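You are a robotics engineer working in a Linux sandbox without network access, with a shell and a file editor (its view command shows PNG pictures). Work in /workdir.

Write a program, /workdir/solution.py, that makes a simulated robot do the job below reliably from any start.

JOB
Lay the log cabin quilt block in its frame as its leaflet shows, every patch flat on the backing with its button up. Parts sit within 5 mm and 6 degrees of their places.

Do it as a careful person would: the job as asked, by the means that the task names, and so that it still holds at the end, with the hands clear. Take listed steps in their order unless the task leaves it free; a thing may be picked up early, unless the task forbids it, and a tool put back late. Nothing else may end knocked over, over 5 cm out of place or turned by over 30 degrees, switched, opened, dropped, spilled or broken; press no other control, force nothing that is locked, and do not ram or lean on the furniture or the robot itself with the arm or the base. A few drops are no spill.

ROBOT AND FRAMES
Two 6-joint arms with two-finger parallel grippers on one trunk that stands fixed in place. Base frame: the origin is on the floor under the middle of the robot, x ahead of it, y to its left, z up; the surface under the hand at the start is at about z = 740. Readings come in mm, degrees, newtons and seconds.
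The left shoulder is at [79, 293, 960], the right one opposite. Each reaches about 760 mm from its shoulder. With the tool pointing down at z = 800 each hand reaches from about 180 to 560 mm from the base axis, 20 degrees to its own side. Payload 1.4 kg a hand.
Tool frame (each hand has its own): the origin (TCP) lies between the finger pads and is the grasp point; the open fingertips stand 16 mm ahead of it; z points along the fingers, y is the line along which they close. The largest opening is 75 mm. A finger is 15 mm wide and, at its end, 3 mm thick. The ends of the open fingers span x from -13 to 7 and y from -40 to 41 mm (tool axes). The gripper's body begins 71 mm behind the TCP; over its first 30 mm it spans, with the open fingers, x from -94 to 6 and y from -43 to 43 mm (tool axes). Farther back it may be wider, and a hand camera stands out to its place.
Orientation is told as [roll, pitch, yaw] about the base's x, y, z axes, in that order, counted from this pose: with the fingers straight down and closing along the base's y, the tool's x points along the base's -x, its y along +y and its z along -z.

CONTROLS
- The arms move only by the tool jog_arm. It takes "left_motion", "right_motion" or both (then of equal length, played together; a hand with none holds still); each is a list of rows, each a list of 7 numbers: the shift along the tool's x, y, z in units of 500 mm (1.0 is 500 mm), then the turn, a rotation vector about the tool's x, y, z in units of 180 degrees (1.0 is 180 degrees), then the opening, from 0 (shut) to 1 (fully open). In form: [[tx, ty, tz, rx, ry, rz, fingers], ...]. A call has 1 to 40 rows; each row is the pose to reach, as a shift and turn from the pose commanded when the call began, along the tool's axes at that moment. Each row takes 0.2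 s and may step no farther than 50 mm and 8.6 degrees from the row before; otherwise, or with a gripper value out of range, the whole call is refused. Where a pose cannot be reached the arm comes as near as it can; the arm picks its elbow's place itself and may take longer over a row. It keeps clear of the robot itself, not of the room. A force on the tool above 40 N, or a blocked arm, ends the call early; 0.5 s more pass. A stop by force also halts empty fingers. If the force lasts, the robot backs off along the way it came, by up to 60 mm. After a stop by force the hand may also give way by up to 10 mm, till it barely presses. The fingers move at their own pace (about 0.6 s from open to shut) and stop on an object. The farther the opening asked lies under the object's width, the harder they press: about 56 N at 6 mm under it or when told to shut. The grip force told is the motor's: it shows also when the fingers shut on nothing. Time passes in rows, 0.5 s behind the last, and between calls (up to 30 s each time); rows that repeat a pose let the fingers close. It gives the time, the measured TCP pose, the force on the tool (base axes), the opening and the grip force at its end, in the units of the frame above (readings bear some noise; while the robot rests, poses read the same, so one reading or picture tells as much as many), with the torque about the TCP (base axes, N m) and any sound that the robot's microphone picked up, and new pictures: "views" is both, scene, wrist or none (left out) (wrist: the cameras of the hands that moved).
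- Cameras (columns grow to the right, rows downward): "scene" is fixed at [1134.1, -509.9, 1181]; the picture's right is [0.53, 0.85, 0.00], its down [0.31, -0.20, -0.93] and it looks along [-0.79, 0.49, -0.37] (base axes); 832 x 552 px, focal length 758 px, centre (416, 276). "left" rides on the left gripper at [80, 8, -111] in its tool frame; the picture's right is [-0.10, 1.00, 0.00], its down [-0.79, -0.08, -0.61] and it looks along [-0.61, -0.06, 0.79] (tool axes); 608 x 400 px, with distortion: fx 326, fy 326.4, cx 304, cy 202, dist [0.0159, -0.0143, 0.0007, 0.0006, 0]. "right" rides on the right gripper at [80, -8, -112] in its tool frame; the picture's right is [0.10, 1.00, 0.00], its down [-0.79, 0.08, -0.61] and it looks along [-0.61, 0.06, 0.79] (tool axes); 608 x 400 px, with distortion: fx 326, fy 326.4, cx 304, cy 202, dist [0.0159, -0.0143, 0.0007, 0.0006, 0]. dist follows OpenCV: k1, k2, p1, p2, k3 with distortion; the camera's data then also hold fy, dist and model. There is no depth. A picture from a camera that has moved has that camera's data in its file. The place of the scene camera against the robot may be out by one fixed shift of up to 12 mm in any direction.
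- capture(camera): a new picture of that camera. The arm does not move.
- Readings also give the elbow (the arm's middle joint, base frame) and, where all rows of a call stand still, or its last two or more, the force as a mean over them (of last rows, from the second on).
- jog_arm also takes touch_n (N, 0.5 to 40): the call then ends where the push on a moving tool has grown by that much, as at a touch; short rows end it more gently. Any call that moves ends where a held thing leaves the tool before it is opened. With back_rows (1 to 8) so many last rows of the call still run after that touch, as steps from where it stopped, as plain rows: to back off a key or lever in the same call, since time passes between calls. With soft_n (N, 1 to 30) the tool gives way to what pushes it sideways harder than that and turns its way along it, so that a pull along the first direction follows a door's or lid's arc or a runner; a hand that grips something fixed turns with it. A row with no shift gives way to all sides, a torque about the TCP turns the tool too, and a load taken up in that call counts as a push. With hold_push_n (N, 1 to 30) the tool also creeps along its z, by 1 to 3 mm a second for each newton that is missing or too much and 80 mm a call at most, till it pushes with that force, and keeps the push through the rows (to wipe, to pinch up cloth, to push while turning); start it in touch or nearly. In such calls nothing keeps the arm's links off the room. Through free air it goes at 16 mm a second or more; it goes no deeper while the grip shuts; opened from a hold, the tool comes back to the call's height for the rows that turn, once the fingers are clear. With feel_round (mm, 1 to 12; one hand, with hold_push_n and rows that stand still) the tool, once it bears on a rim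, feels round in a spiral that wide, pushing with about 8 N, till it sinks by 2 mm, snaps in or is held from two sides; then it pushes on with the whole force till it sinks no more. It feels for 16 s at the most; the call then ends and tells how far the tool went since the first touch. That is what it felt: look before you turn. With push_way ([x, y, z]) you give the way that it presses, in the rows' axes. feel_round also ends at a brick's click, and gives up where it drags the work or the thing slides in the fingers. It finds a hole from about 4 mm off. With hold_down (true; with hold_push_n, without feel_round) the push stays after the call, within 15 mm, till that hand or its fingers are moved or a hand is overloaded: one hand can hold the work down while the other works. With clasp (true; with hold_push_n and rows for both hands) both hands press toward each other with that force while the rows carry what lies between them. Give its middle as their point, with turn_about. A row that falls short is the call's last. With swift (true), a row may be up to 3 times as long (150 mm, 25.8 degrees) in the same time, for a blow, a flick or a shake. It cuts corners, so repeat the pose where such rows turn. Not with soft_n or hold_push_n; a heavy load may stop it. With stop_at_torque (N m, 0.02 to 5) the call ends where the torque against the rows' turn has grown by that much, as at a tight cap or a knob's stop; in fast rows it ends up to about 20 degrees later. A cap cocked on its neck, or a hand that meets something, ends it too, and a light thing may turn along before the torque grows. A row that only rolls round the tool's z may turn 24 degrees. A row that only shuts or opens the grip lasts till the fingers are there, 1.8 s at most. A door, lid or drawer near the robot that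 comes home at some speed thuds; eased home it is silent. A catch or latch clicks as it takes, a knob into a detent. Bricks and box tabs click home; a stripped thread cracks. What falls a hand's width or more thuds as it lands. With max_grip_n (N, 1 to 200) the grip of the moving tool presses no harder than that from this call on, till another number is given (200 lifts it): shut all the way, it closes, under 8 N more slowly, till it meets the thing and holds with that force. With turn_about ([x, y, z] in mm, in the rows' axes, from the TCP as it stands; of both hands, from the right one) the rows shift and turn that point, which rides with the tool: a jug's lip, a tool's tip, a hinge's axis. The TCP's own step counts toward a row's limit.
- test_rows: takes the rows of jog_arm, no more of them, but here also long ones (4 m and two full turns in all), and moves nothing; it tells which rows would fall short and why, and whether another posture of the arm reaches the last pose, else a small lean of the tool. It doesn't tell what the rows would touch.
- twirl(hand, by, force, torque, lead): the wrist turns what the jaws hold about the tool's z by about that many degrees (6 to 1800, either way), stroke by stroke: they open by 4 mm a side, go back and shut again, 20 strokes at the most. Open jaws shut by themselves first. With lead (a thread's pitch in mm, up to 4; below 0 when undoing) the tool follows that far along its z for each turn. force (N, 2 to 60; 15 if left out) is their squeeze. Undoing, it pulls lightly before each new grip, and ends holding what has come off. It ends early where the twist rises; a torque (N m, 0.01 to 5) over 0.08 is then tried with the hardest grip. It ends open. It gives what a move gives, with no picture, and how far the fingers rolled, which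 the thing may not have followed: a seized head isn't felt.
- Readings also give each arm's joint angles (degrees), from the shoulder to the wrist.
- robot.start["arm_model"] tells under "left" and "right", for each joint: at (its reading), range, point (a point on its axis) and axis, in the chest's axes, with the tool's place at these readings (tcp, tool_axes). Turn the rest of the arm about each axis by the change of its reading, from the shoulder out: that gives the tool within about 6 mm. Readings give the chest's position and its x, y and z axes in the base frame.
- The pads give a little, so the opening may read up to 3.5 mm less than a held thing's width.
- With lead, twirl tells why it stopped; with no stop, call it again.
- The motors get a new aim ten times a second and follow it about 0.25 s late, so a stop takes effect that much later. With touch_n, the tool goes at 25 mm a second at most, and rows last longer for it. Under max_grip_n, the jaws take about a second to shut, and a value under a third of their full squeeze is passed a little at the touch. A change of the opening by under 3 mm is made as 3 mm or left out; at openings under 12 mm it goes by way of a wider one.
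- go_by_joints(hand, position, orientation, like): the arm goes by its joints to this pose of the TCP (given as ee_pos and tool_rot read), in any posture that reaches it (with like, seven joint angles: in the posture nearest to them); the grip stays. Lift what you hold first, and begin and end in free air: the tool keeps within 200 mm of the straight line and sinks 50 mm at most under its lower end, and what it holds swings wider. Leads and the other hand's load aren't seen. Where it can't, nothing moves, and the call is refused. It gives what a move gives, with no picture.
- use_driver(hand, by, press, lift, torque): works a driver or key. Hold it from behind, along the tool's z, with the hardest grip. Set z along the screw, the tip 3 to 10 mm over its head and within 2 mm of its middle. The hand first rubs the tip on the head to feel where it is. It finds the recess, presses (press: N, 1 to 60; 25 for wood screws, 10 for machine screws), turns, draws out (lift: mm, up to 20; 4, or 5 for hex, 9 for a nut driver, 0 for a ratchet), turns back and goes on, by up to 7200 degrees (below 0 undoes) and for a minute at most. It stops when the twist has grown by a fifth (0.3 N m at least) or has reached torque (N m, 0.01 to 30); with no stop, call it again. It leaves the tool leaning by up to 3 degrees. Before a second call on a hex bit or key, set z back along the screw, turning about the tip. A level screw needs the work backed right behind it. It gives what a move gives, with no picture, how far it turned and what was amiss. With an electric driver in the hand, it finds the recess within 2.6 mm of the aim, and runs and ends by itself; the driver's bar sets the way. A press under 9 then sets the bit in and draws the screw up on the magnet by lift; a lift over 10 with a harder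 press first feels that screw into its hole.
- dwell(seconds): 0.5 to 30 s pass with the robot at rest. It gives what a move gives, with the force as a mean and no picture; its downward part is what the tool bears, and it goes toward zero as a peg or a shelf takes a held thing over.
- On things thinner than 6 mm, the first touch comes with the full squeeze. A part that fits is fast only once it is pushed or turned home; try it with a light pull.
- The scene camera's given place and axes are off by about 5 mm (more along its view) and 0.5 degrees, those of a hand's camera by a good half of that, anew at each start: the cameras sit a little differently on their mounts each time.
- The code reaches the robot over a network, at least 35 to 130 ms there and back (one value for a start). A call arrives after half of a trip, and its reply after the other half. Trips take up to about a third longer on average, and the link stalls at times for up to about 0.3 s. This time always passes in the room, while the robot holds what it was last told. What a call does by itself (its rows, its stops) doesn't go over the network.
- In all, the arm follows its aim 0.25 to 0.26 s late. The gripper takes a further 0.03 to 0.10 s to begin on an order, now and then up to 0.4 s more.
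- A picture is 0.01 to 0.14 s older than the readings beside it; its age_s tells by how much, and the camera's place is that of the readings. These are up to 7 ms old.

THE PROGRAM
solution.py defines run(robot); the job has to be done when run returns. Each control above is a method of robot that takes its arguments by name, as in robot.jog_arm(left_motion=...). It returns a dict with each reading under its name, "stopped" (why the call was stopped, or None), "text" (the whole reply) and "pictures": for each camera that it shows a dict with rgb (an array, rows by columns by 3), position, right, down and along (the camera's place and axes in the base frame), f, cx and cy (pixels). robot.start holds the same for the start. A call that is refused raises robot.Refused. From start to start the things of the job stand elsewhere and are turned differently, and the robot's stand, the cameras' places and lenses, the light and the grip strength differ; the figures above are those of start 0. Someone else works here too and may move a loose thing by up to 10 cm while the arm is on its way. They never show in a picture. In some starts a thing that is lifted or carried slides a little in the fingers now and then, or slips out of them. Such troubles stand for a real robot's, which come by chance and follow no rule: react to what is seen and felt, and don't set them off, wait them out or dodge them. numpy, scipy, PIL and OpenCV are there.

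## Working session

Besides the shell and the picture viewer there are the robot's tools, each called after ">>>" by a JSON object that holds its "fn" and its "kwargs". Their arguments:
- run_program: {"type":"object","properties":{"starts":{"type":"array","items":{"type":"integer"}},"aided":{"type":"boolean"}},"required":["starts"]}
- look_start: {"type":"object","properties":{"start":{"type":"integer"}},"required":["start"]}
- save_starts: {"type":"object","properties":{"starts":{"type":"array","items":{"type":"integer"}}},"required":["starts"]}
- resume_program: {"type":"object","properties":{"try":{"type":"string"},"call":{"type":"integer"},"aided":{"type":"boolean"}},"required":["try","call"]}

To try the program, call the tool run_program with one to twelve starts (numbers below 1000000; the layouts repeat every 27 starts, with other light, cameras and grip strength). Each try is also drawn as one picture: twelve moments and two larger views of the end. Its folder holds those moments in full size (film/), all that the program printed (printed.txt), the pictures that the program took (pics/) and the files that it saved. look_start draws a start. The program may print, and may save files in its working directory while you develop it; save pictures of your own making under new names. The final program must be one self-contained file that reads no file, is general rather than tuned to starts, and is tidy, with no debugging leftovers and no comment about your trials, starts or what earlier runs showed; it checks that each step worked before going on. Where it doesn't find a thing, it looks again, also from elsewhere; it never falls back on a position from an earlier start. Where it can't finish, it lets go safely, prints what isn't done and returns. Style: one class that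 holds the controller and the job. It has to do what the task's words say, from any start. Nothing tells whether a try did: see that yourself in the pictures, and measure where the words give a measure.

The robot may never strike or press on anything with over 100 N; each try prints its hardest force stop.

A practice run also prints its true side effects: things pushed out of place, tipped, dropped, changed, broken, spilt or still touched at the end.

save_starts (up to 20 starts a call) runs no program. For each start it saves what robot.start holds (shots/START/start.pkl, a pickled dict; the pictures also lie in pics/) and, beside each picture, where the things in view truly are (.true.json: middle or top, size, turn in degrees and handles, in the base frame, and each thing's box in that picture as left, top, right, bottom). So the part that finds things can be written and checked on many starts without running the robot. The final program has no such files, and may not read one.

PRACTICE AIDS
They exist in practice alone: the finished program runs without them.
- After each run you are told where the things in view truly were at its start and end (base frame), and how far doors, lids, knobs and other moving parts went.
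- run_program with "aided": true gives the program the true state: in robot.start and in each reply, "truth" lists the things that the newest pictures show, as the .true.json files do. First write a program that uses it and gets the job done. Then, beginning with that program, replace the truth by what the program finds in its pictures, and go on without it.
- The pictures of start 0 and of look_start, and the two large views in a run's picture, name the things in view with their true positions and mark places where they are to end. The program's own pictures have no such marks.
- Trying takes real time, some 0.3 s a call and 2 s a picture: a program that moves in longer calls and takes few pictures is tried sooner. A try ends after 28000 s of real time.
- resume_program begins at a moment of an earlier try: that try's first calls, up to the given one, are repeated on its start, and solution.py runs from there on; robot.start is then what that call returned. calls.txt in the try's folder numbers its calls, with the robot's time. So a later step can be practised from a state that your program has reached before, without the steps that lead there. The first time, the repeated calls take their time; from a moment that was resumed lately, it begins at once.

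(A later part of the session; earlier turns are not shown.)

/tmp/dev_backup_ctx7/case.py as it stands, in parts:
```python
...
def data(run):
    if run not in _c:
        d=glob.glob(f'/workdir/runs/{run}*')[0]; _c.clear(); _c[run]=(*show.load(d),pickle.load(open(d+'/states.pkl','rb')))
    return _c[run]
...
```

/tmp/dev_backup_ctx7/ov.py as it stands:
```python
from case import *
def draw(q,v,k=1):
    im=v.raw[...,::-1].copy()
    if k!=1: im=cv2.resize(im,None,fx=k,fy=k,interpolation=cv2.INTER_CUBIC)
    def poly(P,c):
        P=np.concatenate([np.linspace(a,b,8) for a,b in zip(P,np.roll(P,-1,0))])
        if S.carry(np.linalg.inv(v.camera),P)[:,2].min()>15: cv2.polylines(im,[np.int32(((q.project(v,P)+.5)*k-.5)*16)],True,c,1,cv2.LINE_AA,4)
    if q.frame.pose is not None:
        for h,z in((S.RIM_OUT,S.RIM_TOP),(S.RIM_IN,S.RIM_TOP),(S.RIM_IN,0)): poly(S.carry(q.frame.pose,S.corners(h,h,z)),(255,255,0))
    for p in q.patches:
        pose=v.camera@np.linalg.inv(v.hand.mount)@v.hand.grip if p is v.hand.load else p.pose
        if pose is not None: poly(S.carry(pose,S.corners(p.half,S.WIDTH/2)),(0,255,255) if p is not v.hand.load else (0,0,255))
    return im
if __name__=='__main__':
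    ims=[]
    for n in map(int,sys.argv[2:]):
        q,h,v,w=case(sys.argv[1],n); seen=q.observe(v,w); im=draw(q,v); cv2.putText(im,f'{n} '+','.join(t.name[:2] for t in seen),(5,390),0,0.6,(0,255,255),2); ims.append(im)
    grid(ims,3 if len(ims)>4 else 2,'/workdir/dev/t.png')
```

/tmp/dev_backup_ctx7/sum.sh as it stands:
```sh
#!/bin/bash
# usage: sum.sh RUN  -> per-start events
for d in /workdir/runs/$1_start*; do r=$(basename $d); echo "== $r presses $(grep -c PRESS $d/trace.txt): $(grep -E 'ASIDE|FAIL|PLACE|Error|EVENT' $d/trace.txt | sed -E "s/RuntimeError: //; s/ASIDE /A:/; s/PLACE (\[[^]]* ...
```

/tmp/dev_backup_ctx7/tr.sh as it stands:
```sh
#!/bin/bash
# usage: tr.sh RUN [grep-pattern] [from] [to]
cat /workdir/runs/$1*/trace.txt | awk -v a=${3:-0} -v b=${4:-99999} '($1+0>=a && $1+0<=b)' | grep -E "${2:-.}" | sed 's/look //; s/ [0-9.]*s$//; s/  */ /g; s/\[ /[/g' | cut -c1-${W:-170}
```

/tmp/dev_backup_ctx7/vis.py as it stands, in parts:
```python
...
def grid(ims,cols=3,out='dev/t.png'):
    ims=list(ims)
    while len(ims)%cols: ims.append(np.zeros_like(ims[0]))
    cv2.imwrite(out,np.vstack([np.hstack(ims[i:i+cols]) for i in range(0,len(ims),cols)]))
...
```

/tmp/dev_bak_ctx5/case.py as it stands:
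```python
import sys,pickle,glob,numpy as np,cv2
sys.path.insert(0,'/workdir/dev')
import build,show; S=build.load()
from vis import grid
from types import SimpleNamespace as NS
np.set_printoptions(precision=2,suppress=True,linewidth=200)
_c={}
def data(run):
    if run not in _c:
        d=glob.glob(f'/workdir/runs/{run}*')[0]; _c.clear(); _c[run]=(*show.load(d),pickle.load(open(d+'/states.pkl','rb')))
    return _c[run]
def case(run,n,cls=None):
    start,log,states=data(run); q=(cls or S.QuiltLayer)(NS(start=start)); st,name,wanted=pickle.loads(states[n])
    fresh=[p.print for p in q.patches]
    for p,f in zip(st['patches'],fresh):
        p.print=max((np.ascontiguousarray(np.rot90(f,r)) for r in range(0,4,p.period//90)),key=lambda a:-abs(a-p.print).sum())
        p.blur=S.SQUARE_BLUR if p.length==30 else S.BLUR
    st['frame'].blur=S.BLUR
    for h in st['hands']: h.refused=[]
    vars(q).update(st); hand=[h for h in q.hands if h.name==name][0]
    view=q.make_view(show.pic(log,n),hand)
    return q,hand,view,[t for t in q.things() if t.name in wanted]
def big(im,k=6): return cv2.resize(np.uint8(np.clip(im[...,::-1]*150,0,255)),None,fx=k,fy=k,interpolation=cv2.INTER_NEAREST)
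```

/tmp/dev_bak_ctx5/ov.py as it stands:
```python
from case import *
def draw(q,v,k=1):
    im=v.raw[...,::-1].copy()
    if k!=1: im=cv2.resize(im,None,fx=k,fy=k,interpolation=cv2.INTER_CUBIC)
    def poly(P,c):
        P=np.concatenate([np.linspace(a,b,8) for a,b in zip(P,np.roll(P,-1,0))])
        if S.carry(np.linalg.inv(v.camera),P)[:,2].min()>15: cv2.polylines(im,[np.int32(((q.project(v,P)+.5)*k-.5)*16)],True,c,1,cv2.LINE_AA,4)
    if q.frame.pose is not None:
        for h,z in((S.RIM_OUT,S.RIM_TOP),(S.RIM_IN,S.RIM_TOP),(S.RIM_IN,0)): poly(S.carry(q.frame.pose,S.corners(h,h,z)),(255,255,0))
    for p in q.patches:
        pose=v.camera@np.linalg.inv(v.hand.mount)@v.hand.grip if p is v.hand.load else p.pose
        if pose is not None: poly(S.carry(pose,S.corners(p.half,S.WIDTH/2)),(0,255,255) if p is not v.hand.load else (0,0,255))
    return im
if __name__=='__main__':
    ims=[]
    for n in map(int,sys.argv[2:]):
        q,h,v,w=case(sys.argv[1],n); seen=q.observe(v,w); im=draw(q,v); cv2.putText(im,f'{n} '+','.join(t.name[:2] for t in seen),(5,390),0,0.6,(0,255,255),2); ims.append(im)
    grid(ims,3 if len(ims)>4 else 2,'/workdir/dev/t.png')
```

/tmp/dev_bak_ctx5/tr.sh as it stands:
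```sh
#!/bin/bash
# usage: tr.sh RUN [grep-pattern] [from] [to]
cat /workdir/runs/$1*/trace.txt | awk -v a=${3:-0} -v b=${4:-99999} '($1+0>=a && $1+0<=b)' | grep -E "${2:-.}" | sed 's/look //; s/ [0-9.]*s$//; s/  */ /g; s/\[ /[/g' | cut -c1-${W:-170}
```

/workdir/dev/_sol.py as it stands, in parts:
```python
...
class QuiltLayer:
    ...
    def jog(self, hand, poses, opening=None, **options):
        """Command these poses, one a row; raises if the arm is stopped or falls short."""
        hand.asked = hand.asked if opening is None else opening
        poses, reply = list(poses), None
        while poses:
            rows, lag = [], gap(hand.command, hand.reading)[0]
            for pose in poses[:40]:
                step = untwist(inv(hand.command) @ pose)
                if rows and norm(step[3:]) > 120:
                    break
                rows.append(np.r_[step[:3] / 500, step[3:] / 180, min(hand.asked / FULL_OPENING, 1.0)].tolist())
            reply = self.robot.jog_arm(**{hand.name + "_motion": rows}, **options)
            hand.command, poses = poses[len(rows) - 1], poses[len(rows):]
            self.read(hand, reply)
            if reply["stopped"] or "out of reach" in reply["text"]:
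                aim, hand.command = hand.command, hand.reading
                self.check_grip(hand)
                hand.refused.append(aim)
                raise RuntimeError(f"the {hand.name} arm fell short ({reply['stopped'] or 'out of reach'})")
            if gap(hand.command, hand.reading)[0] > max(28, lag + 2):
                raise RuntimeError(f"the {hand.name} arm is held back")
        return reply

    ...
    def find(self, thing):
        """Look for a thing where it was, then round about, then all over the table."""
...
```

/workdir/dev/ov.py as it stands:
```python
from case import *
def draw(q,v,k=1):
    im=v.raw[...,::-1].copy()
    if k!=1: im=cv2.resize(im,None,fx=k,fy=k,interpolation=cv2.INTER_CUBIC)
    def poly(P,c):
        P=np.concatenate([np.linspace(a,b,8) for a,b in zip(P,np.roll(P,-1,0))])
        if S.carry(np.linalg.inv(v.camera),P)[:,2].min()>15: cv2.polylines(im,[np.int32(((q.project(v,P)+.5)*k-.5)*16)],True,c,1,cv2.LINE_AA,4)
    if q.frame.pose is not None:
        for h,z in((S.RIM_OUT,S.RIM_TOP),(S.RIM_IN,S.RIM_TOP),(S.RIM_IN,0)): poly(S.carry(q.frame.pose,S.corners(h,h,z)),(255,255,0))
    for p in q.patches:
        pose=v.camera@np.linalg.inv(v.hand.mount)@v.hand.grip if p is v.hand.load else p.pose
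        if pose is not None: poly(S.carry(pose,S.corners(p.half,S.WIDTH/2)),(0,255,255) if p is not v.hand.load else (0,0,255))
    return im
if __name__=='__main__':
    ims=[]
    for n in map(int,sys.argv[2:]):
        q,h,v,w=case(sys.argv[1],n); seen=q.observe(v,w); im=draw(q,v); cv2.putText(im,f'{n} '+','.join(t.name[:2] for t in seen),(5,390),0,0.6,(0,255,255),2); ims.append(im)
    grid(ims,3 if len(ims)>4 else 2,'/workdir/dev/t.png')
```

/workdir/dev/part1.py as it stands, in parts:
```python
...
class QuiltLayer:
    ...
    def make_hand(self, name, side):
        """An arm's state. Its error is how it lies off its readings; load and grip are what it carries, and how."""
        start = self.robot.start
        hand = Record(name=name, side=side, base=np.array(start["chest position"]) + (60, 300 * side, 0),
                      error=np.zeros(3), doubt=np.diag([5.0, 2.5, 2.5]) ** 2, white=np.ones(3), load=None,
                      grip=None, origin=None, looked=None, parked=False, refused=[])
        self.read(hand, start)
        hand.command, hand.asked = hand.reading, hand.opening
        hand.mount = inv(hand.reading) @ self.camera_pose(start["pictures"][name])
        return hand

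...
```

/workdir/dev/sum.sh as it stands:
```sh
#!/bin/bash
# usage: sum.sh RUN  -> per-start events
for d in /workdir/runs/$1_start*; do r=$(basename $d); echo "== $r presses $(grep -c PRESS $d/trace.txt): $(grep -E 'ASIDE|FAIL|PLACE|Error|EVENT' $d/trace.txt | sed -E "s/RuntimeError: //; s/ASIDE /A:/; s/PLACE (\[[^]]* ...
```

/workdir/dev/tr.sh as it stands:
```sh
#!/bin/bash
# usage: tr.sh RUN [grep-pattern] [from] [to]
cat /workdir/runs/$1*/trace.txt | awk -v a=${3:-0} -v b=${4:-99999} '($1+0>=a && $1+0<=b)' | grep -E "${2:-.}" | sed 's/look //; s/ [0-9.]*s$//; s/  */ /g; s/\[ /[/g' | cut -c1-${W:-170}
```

```bash
cd /workdir/dev && W=900 ./sum.sh 030 | sed 's/ patch//g' | grep -E '1008|1014|1018|1013' | cut -c1-900; python - <<'E'
from case import *
from kin import ik
np.set_printoptions(precision=0)
start,log,states=data('030_start1008')
for i,(n,k,r) in enumerate(log):
    if 'text' in r:
        t=r['text']; j=t.find('out of reach'); print(i+1,len(k.get('right_motion',[])),r['right_ee_pos'],r['right_tool_rot'],r['right_joint angles'],t[max(0,j-110):j+150].replace('\n',' '))
E
```

```text
== 030_start1008 presses 12: 22 P[ 375. -180.];22 A:cream;38 A:purple;53 A:green;68 A:pink;144 A:white;184 FAIL the right arm fell short (out of reach) [lay, pick, approach, travel, route, jog];187 FAIL the right arm fell short (out of reach) [lay, pick, approach, travel, route, jog];190 FAIL the right arm fell short (out of reach) [lay, pick, approach, travel, route, jog];193 FAIL the right arm fell short (out of reach) [lay, pick, approach, travel, route, jog];195 A:teal;231 A:blue;268 FAIL the right arm fell short (out of reach) [lay, pick, approach, travel, route, jog];292 A:cream;
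== 030_start1013 presses 10: 22 P[ 405. -300.];22 A:pink;37 A:teal;51 A:red;66 A:purple;82 A:cream;102 FAIL the frame is out of this grips reach [bring_frame, approach];102 P[ 435. -300.];
== 030_start1014 presses 13: 70 P[ 375. -255.];70 A:purple;84 A:pink;111 A:red;146 A:yellow;184 A:white;186 FAIL the white was not where expected [aside, pick, approach, expect];192 A:white;317 A:purple;
== 030_start1018 presses 10: 22 P[480. 120.];22 A:green;33 FAIL the green slipped from the fingers [bring_frame, aside, put_down, lower, jog, check_grip];37 P[465. 120.];37 A:white;52 A:yellow;
184 19 [305.9, 172.4, 817.8] [1.5, -12.1, 64.2] [62.1, 75.4, 0.0, 20.4, 72.2, 88.1, -2.1]  right_joint angles: [62.1, 75.4, 0.0, 20.4, 72.2, 88.1, -2.1] right_elbow: [188.8, -57.0, 1027.1] right hand out of reach, approached as far as the arm can: row 16 (row 16: the arm can't take that pose from this posture; short by 27.0 mm and 4.0 degrees) righ
187 19 [308.6, 168.0, 817.4] [3.1, -12.1, 75.5] [61.3, 78.0, 0.0, 15.0, 76.0, 84.0, -14.0] right_joint angles: [61.3, 78.0, 0.0, 15.0, 76.0, 84.0, -14.0] right_elbow: [193.8, -56.0, 1014.9] right hand out of reach, approached as far as the arm can: row 16 (row 16: the arm can't take that pose from this posture; short by 28.0 mm and 4.0 degrees) righ
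190 19 [297.9, 168.0, 822.7] [-0.1, -10.6, 47.3] [62.7, 75.4, 0.0, 19.2, 75.3, 92.9, 15.1]  right_joint angles: [62.7, 75.4, 0.0, 19.2, 75.3, 92.9, 15.1] right_elbow: [185.9, -55.1, 1026.9] right hand out of reach, approached as far as the arm can: row 15 (row 15: the arm can't take that pose from this posture; short by 7.0 mm and 1.0 degrees) right
193 19 [306.1, 166.8, 818.8] [0.5, -10.9, 54.0] [61.9, 75.5, 0.0, 19.9, 73.8, 91.0, 7.7] 1 right_joint angles: [61.9, 75.5, 0.0, 19.9, 73.8, 91.0, 7.7] right_elbow: [189.9, -57.1, 1026.0] right hand out of reach, approached as far as the arm can: row 15 (row 15: the arm can't take that pose from this posture; short by 10.0 mm and 1.0 degrees) righ
268 19 [241.5, 182.5, 821.0] [-6.4, 5.2, -38.7] [62.6, 74.5, 0.0, 23.7, 87.1, 83.7, 100.7] right_joint angles: [62.6, 74.5, 0.0, 23.7, 87.1, 83.7, 100.7] right_elbow: [185.9, -55.9, 1030.9] right hand out of reach, approached as far as the arm can: row 16 (row 16: joint 4 at its end (1 is at the shoulder); short by 10.0 mm and 2.0 degrees) right joi
```

```bash
cd /workdir/dev && ./tr.sh 030_start1014 'look' 0 70 | sed -E 's/ e\[[^]]*\] op[0-9.]*//' | cut -c1-60 | tr '\n' ';'; echo; W=330 ./tr.sh 030_start1014 'MAP'; ./tr.sh 030_start1014 'look|FAIL' 184 200 | cut -c1-110; python ov.py 030_start1014 18 70 186 188
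```

```text
15 r [495 -146 923] re,ye,fr;15 r [446 -222 901] pi,fr;15 r [322 -264 890] te,pu;15 r [236 -183 882] te;15 r [234 -25 885] te,bl,pi,cr,gr;15 r [360 -41 895] bl,pi,cr,fr;22 l [158 210 907] ;22 l [370 145 886] ye,cr,gr;22 l [474 108 916] ye;25 r [220 -250 846] ;27 r [232 -130 854] te,bl,pi;29 r [237 42 860] bl,gr;33 l [202 180 876] ;36 r [350 -261 849] pu;38 r [350 -110 853] te,pi,fr;40 r [360 27 863] re,bl,cr,gr;43 l [292 140 896] ;46 r [479 -284 861] pu,fr;48 r [466 -149 864] pi,fr;50 r [441 -18 882] ye,gr,fr;53 l [468 154 886] ;56 r [537 -299 889] fr;58 r [524 -180 889] fr;60 r [523 -71 906] re,fr;63 l [541 164 899] ;66 r [233 -251 845] te,pi;68 r [227 -79 842] te,bl,cr;70 r [216 87 847] wh,bl,cr white patch@[-9. 85.2 95.1];
70 MAP [('fr', 581, -98, 7), ('re', 554, 41, -109), ('ye', 471, 114, -149), ('wh', 177, 165, -36), ('te', 277, -115, -111), ('bl', 190, 35, -49), ('pi', 376, -104, 113), ('cr', 282, -7, 89), ('gr', 346, 78, 88), ('pu', 344, -201, 4)]
184 r [342 -241 873] e[2.7 -0.8 1.8] op75.0 re,ye,te,fr frame[373.7 -250.5] 6.9
186 r [230 167 819] e[-2.3 -1.6 2.6] op24.0 bl,pi,cr white patch@[47.7 -6.8 69.7]
186 FAIL RuntimeError: the white patch was not where expected ['set_aside', 'set_aside', 'pick', 'approach', '
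189 l [192 235 890] e[3. -0.3 -1. ] op75.0 wh,pi white patch@[-67.9 12.8 144.4]
192 r [359 -240 874] e[2.4 -1. 2.2] op75.0 re,ye,te,fr frame[371.8 -249.7] 7.4
194 r [230 156 823] e[-2.4 -1.6 2.7] op24.1 bl,pi,cr,wh white patch@[49.8 6.5 74.9]
196 r [177 170 791] e[-2.4 -1.6 2.7] op24.1 white patch@[-1.7 -2.8 37.8]
200 r [233 166 833] e[-2.6 -1.7 2.8] op13.0 wh,bl,pi,cr,gr held[1.7 -0.8 17.8] Traceback (most recent call last):
  File "/workdir/dev/ov.py", line 17, in <module>
    q,h,v,w=case(sys.argv[1],n); seen=q.observe(v,w); im=draw(q,v); cv2.putText(im,f'{n} '+','.join(t.name[:2] for t in seen),(5,390),0,0.6,(0,255,255),2); ims.append(im)
            ~~~~^^^^^^^^^^^^^^^
  File "/workdir/dev/case.py", line 13, in case
    start,log,states=data(run); q=(cls or S.QuiltLayer)(NS(start=start)); st,name,wanted=pickle.loads(states[n])
                                                                                                      ~~~~~~^^^
KeyError: 18
```

View /workdir/dev/t.png

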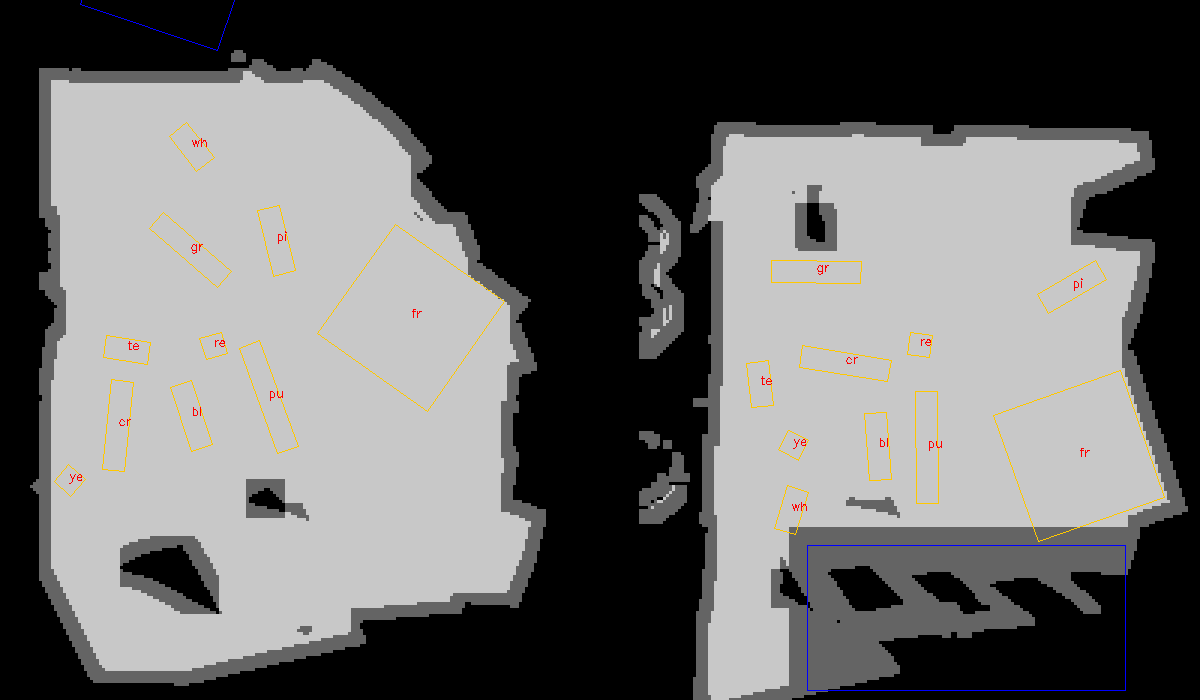

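```bash
cd /workdir/dev && python - <<'E'
from case import *
start,log,states=data('030_start1014')
ims=[]
for n in (17,29,33,186):
    im=cv2.imdecode(list(log[n-1][2]['pictures'].values())[0]['rgb'],1)[...,::-1].copy(); cv2.putText(im,str(n),(5,390),0,0.6,(0,255,255),2); ims.append(im)
grid(ims,2,'/workdir/dev/t.png')
E
```

```text
Traceback (most recent call last):
  File "<stdin>", line 5, in <module>
IndexError: list index out of range
```

View /workdir/dev/t.png

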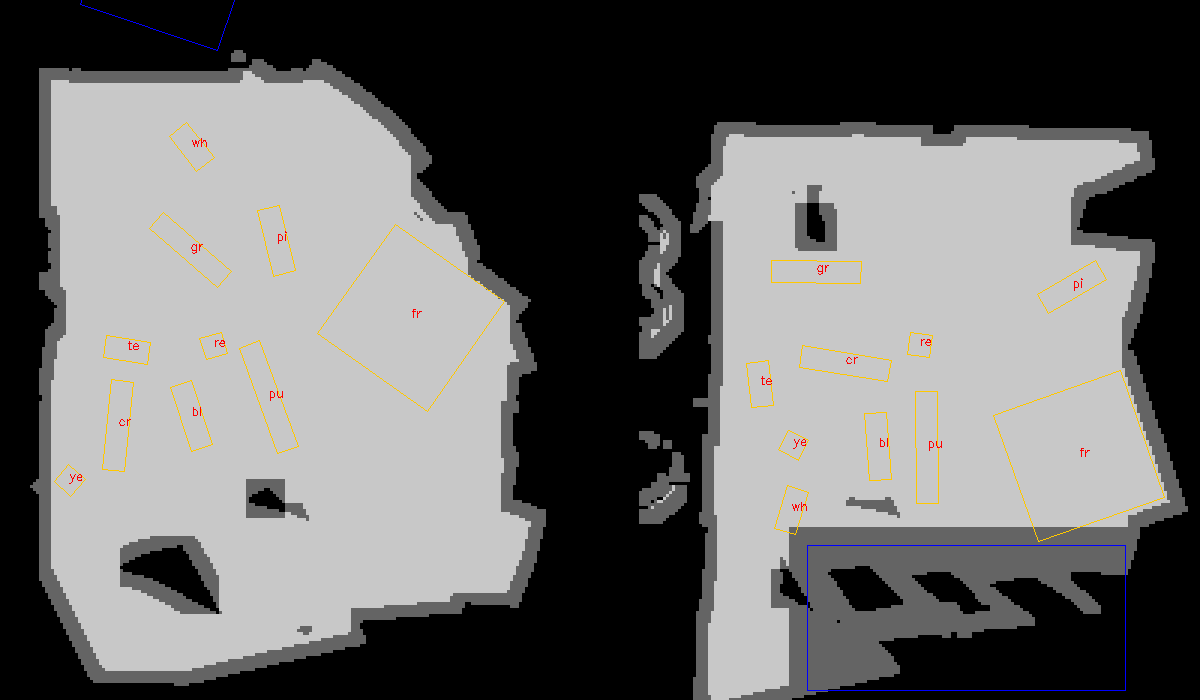

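```bash
cd /workdir && ls dev && wc -l dev/part*.py dev/solution_029.py && cat dev/build.py
```

```text
_sol.py
atlas.py
build.py
case.py
collect.py
debug.py
dims.py
drop.py
ed.py
exp_fine.py
exp_probe.py
find.txt
finger.pkl
finger.py
finger2.pkl
finger2.py
finger3.pkl
finger3.py
harness.py
jl.py
judge.py
kin.py
lag.py
leaf.py
leaflet.jpg
mk_sq.py
mount.txt
ov.py
ov0.png
ov18.png
ov27.png
ov36.png
ov9.png
part1.py
part2.py
part3.py
plan.txt
plot.py
prints.jpg
prints_v1.jpg
probe.py
probe2.py
probe3.py
replay.py
sheet.py
show.py
slips.py
solution_029.py
sq.py
squares.pkl
stats.py
sum.sh
t.png
t1.py
t2.png
t2.py
t3.py
t_acc.py
t_app.py
t_ask.py
t_block.py
t_case.py
t_dbg.py
t_dbg2.py
t_err.py
t_find.out
t_find.py
t_find2.py
t_flat.py
t_held.py
t_l2.py
t_leaf.py
t_lift.py
t_lift2.py
t_lift3.py
t_lift4.py
t_lift5.py
t_mount.py
t_obl.py
t_obs.py
t_place.py
t_plan.py
t_push.py
t_push2.py
t_sc.py
t_sq.py
t_sqv.py
t_w.py
t_z.py
tex0.pkl
tex0.py
tex1.py
tex2.pkl
tex2.py
tr.sh
tru.py
tt.py
views.pkl
vis.py
   663 dev/part1.py
   407 dev/part2.py
   521 dev/part3.py
  1705 dev/solution_029.py
  3296 total
import base64,sys,textwrap,os
D=os.path.dirname(os.path.abspath(__file__))
def blob(f): return '"""\n'+'\n'.join(textwrap.wrap(base64.b64encode(open(f'{D}/{f}','rb').read()).decode(),120))+'\n"""'
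def source(parts):
    s=''.join(open(f'{D}/{p}').read() for p in parts if os.path.exists(f'{D}/{p}'))
    return s+f'\n\n# The nine prints side by side at 1 mm a pixel, as a JPEG picture.\nPRINTS = {blob("prints.jpg")}\n\n# The face of the leaflet at 8 mm a pixel, as a JPEG picture.\nLEAFLET = {blob("leaflet.jpg")}\n'
def load():
    open(f'{D}/_sol.py','w').write(source(['part1.py','part2.py','part3.py'])); import importlib; sys.path.insert(0,D); return importlib.import_module('_sol')
if __name__=='__main__':
    s=source(['part1.py','part2.py','part3.py'])
    for extra in sys.argv[1:]: s+='\n\n'+open(f'{D}/{extra}').read()
    compile(s,'solution.py','exec'); open(f'{D}/../solution.py','w').write(s); print(len(s.split('\n')),'lines')
```

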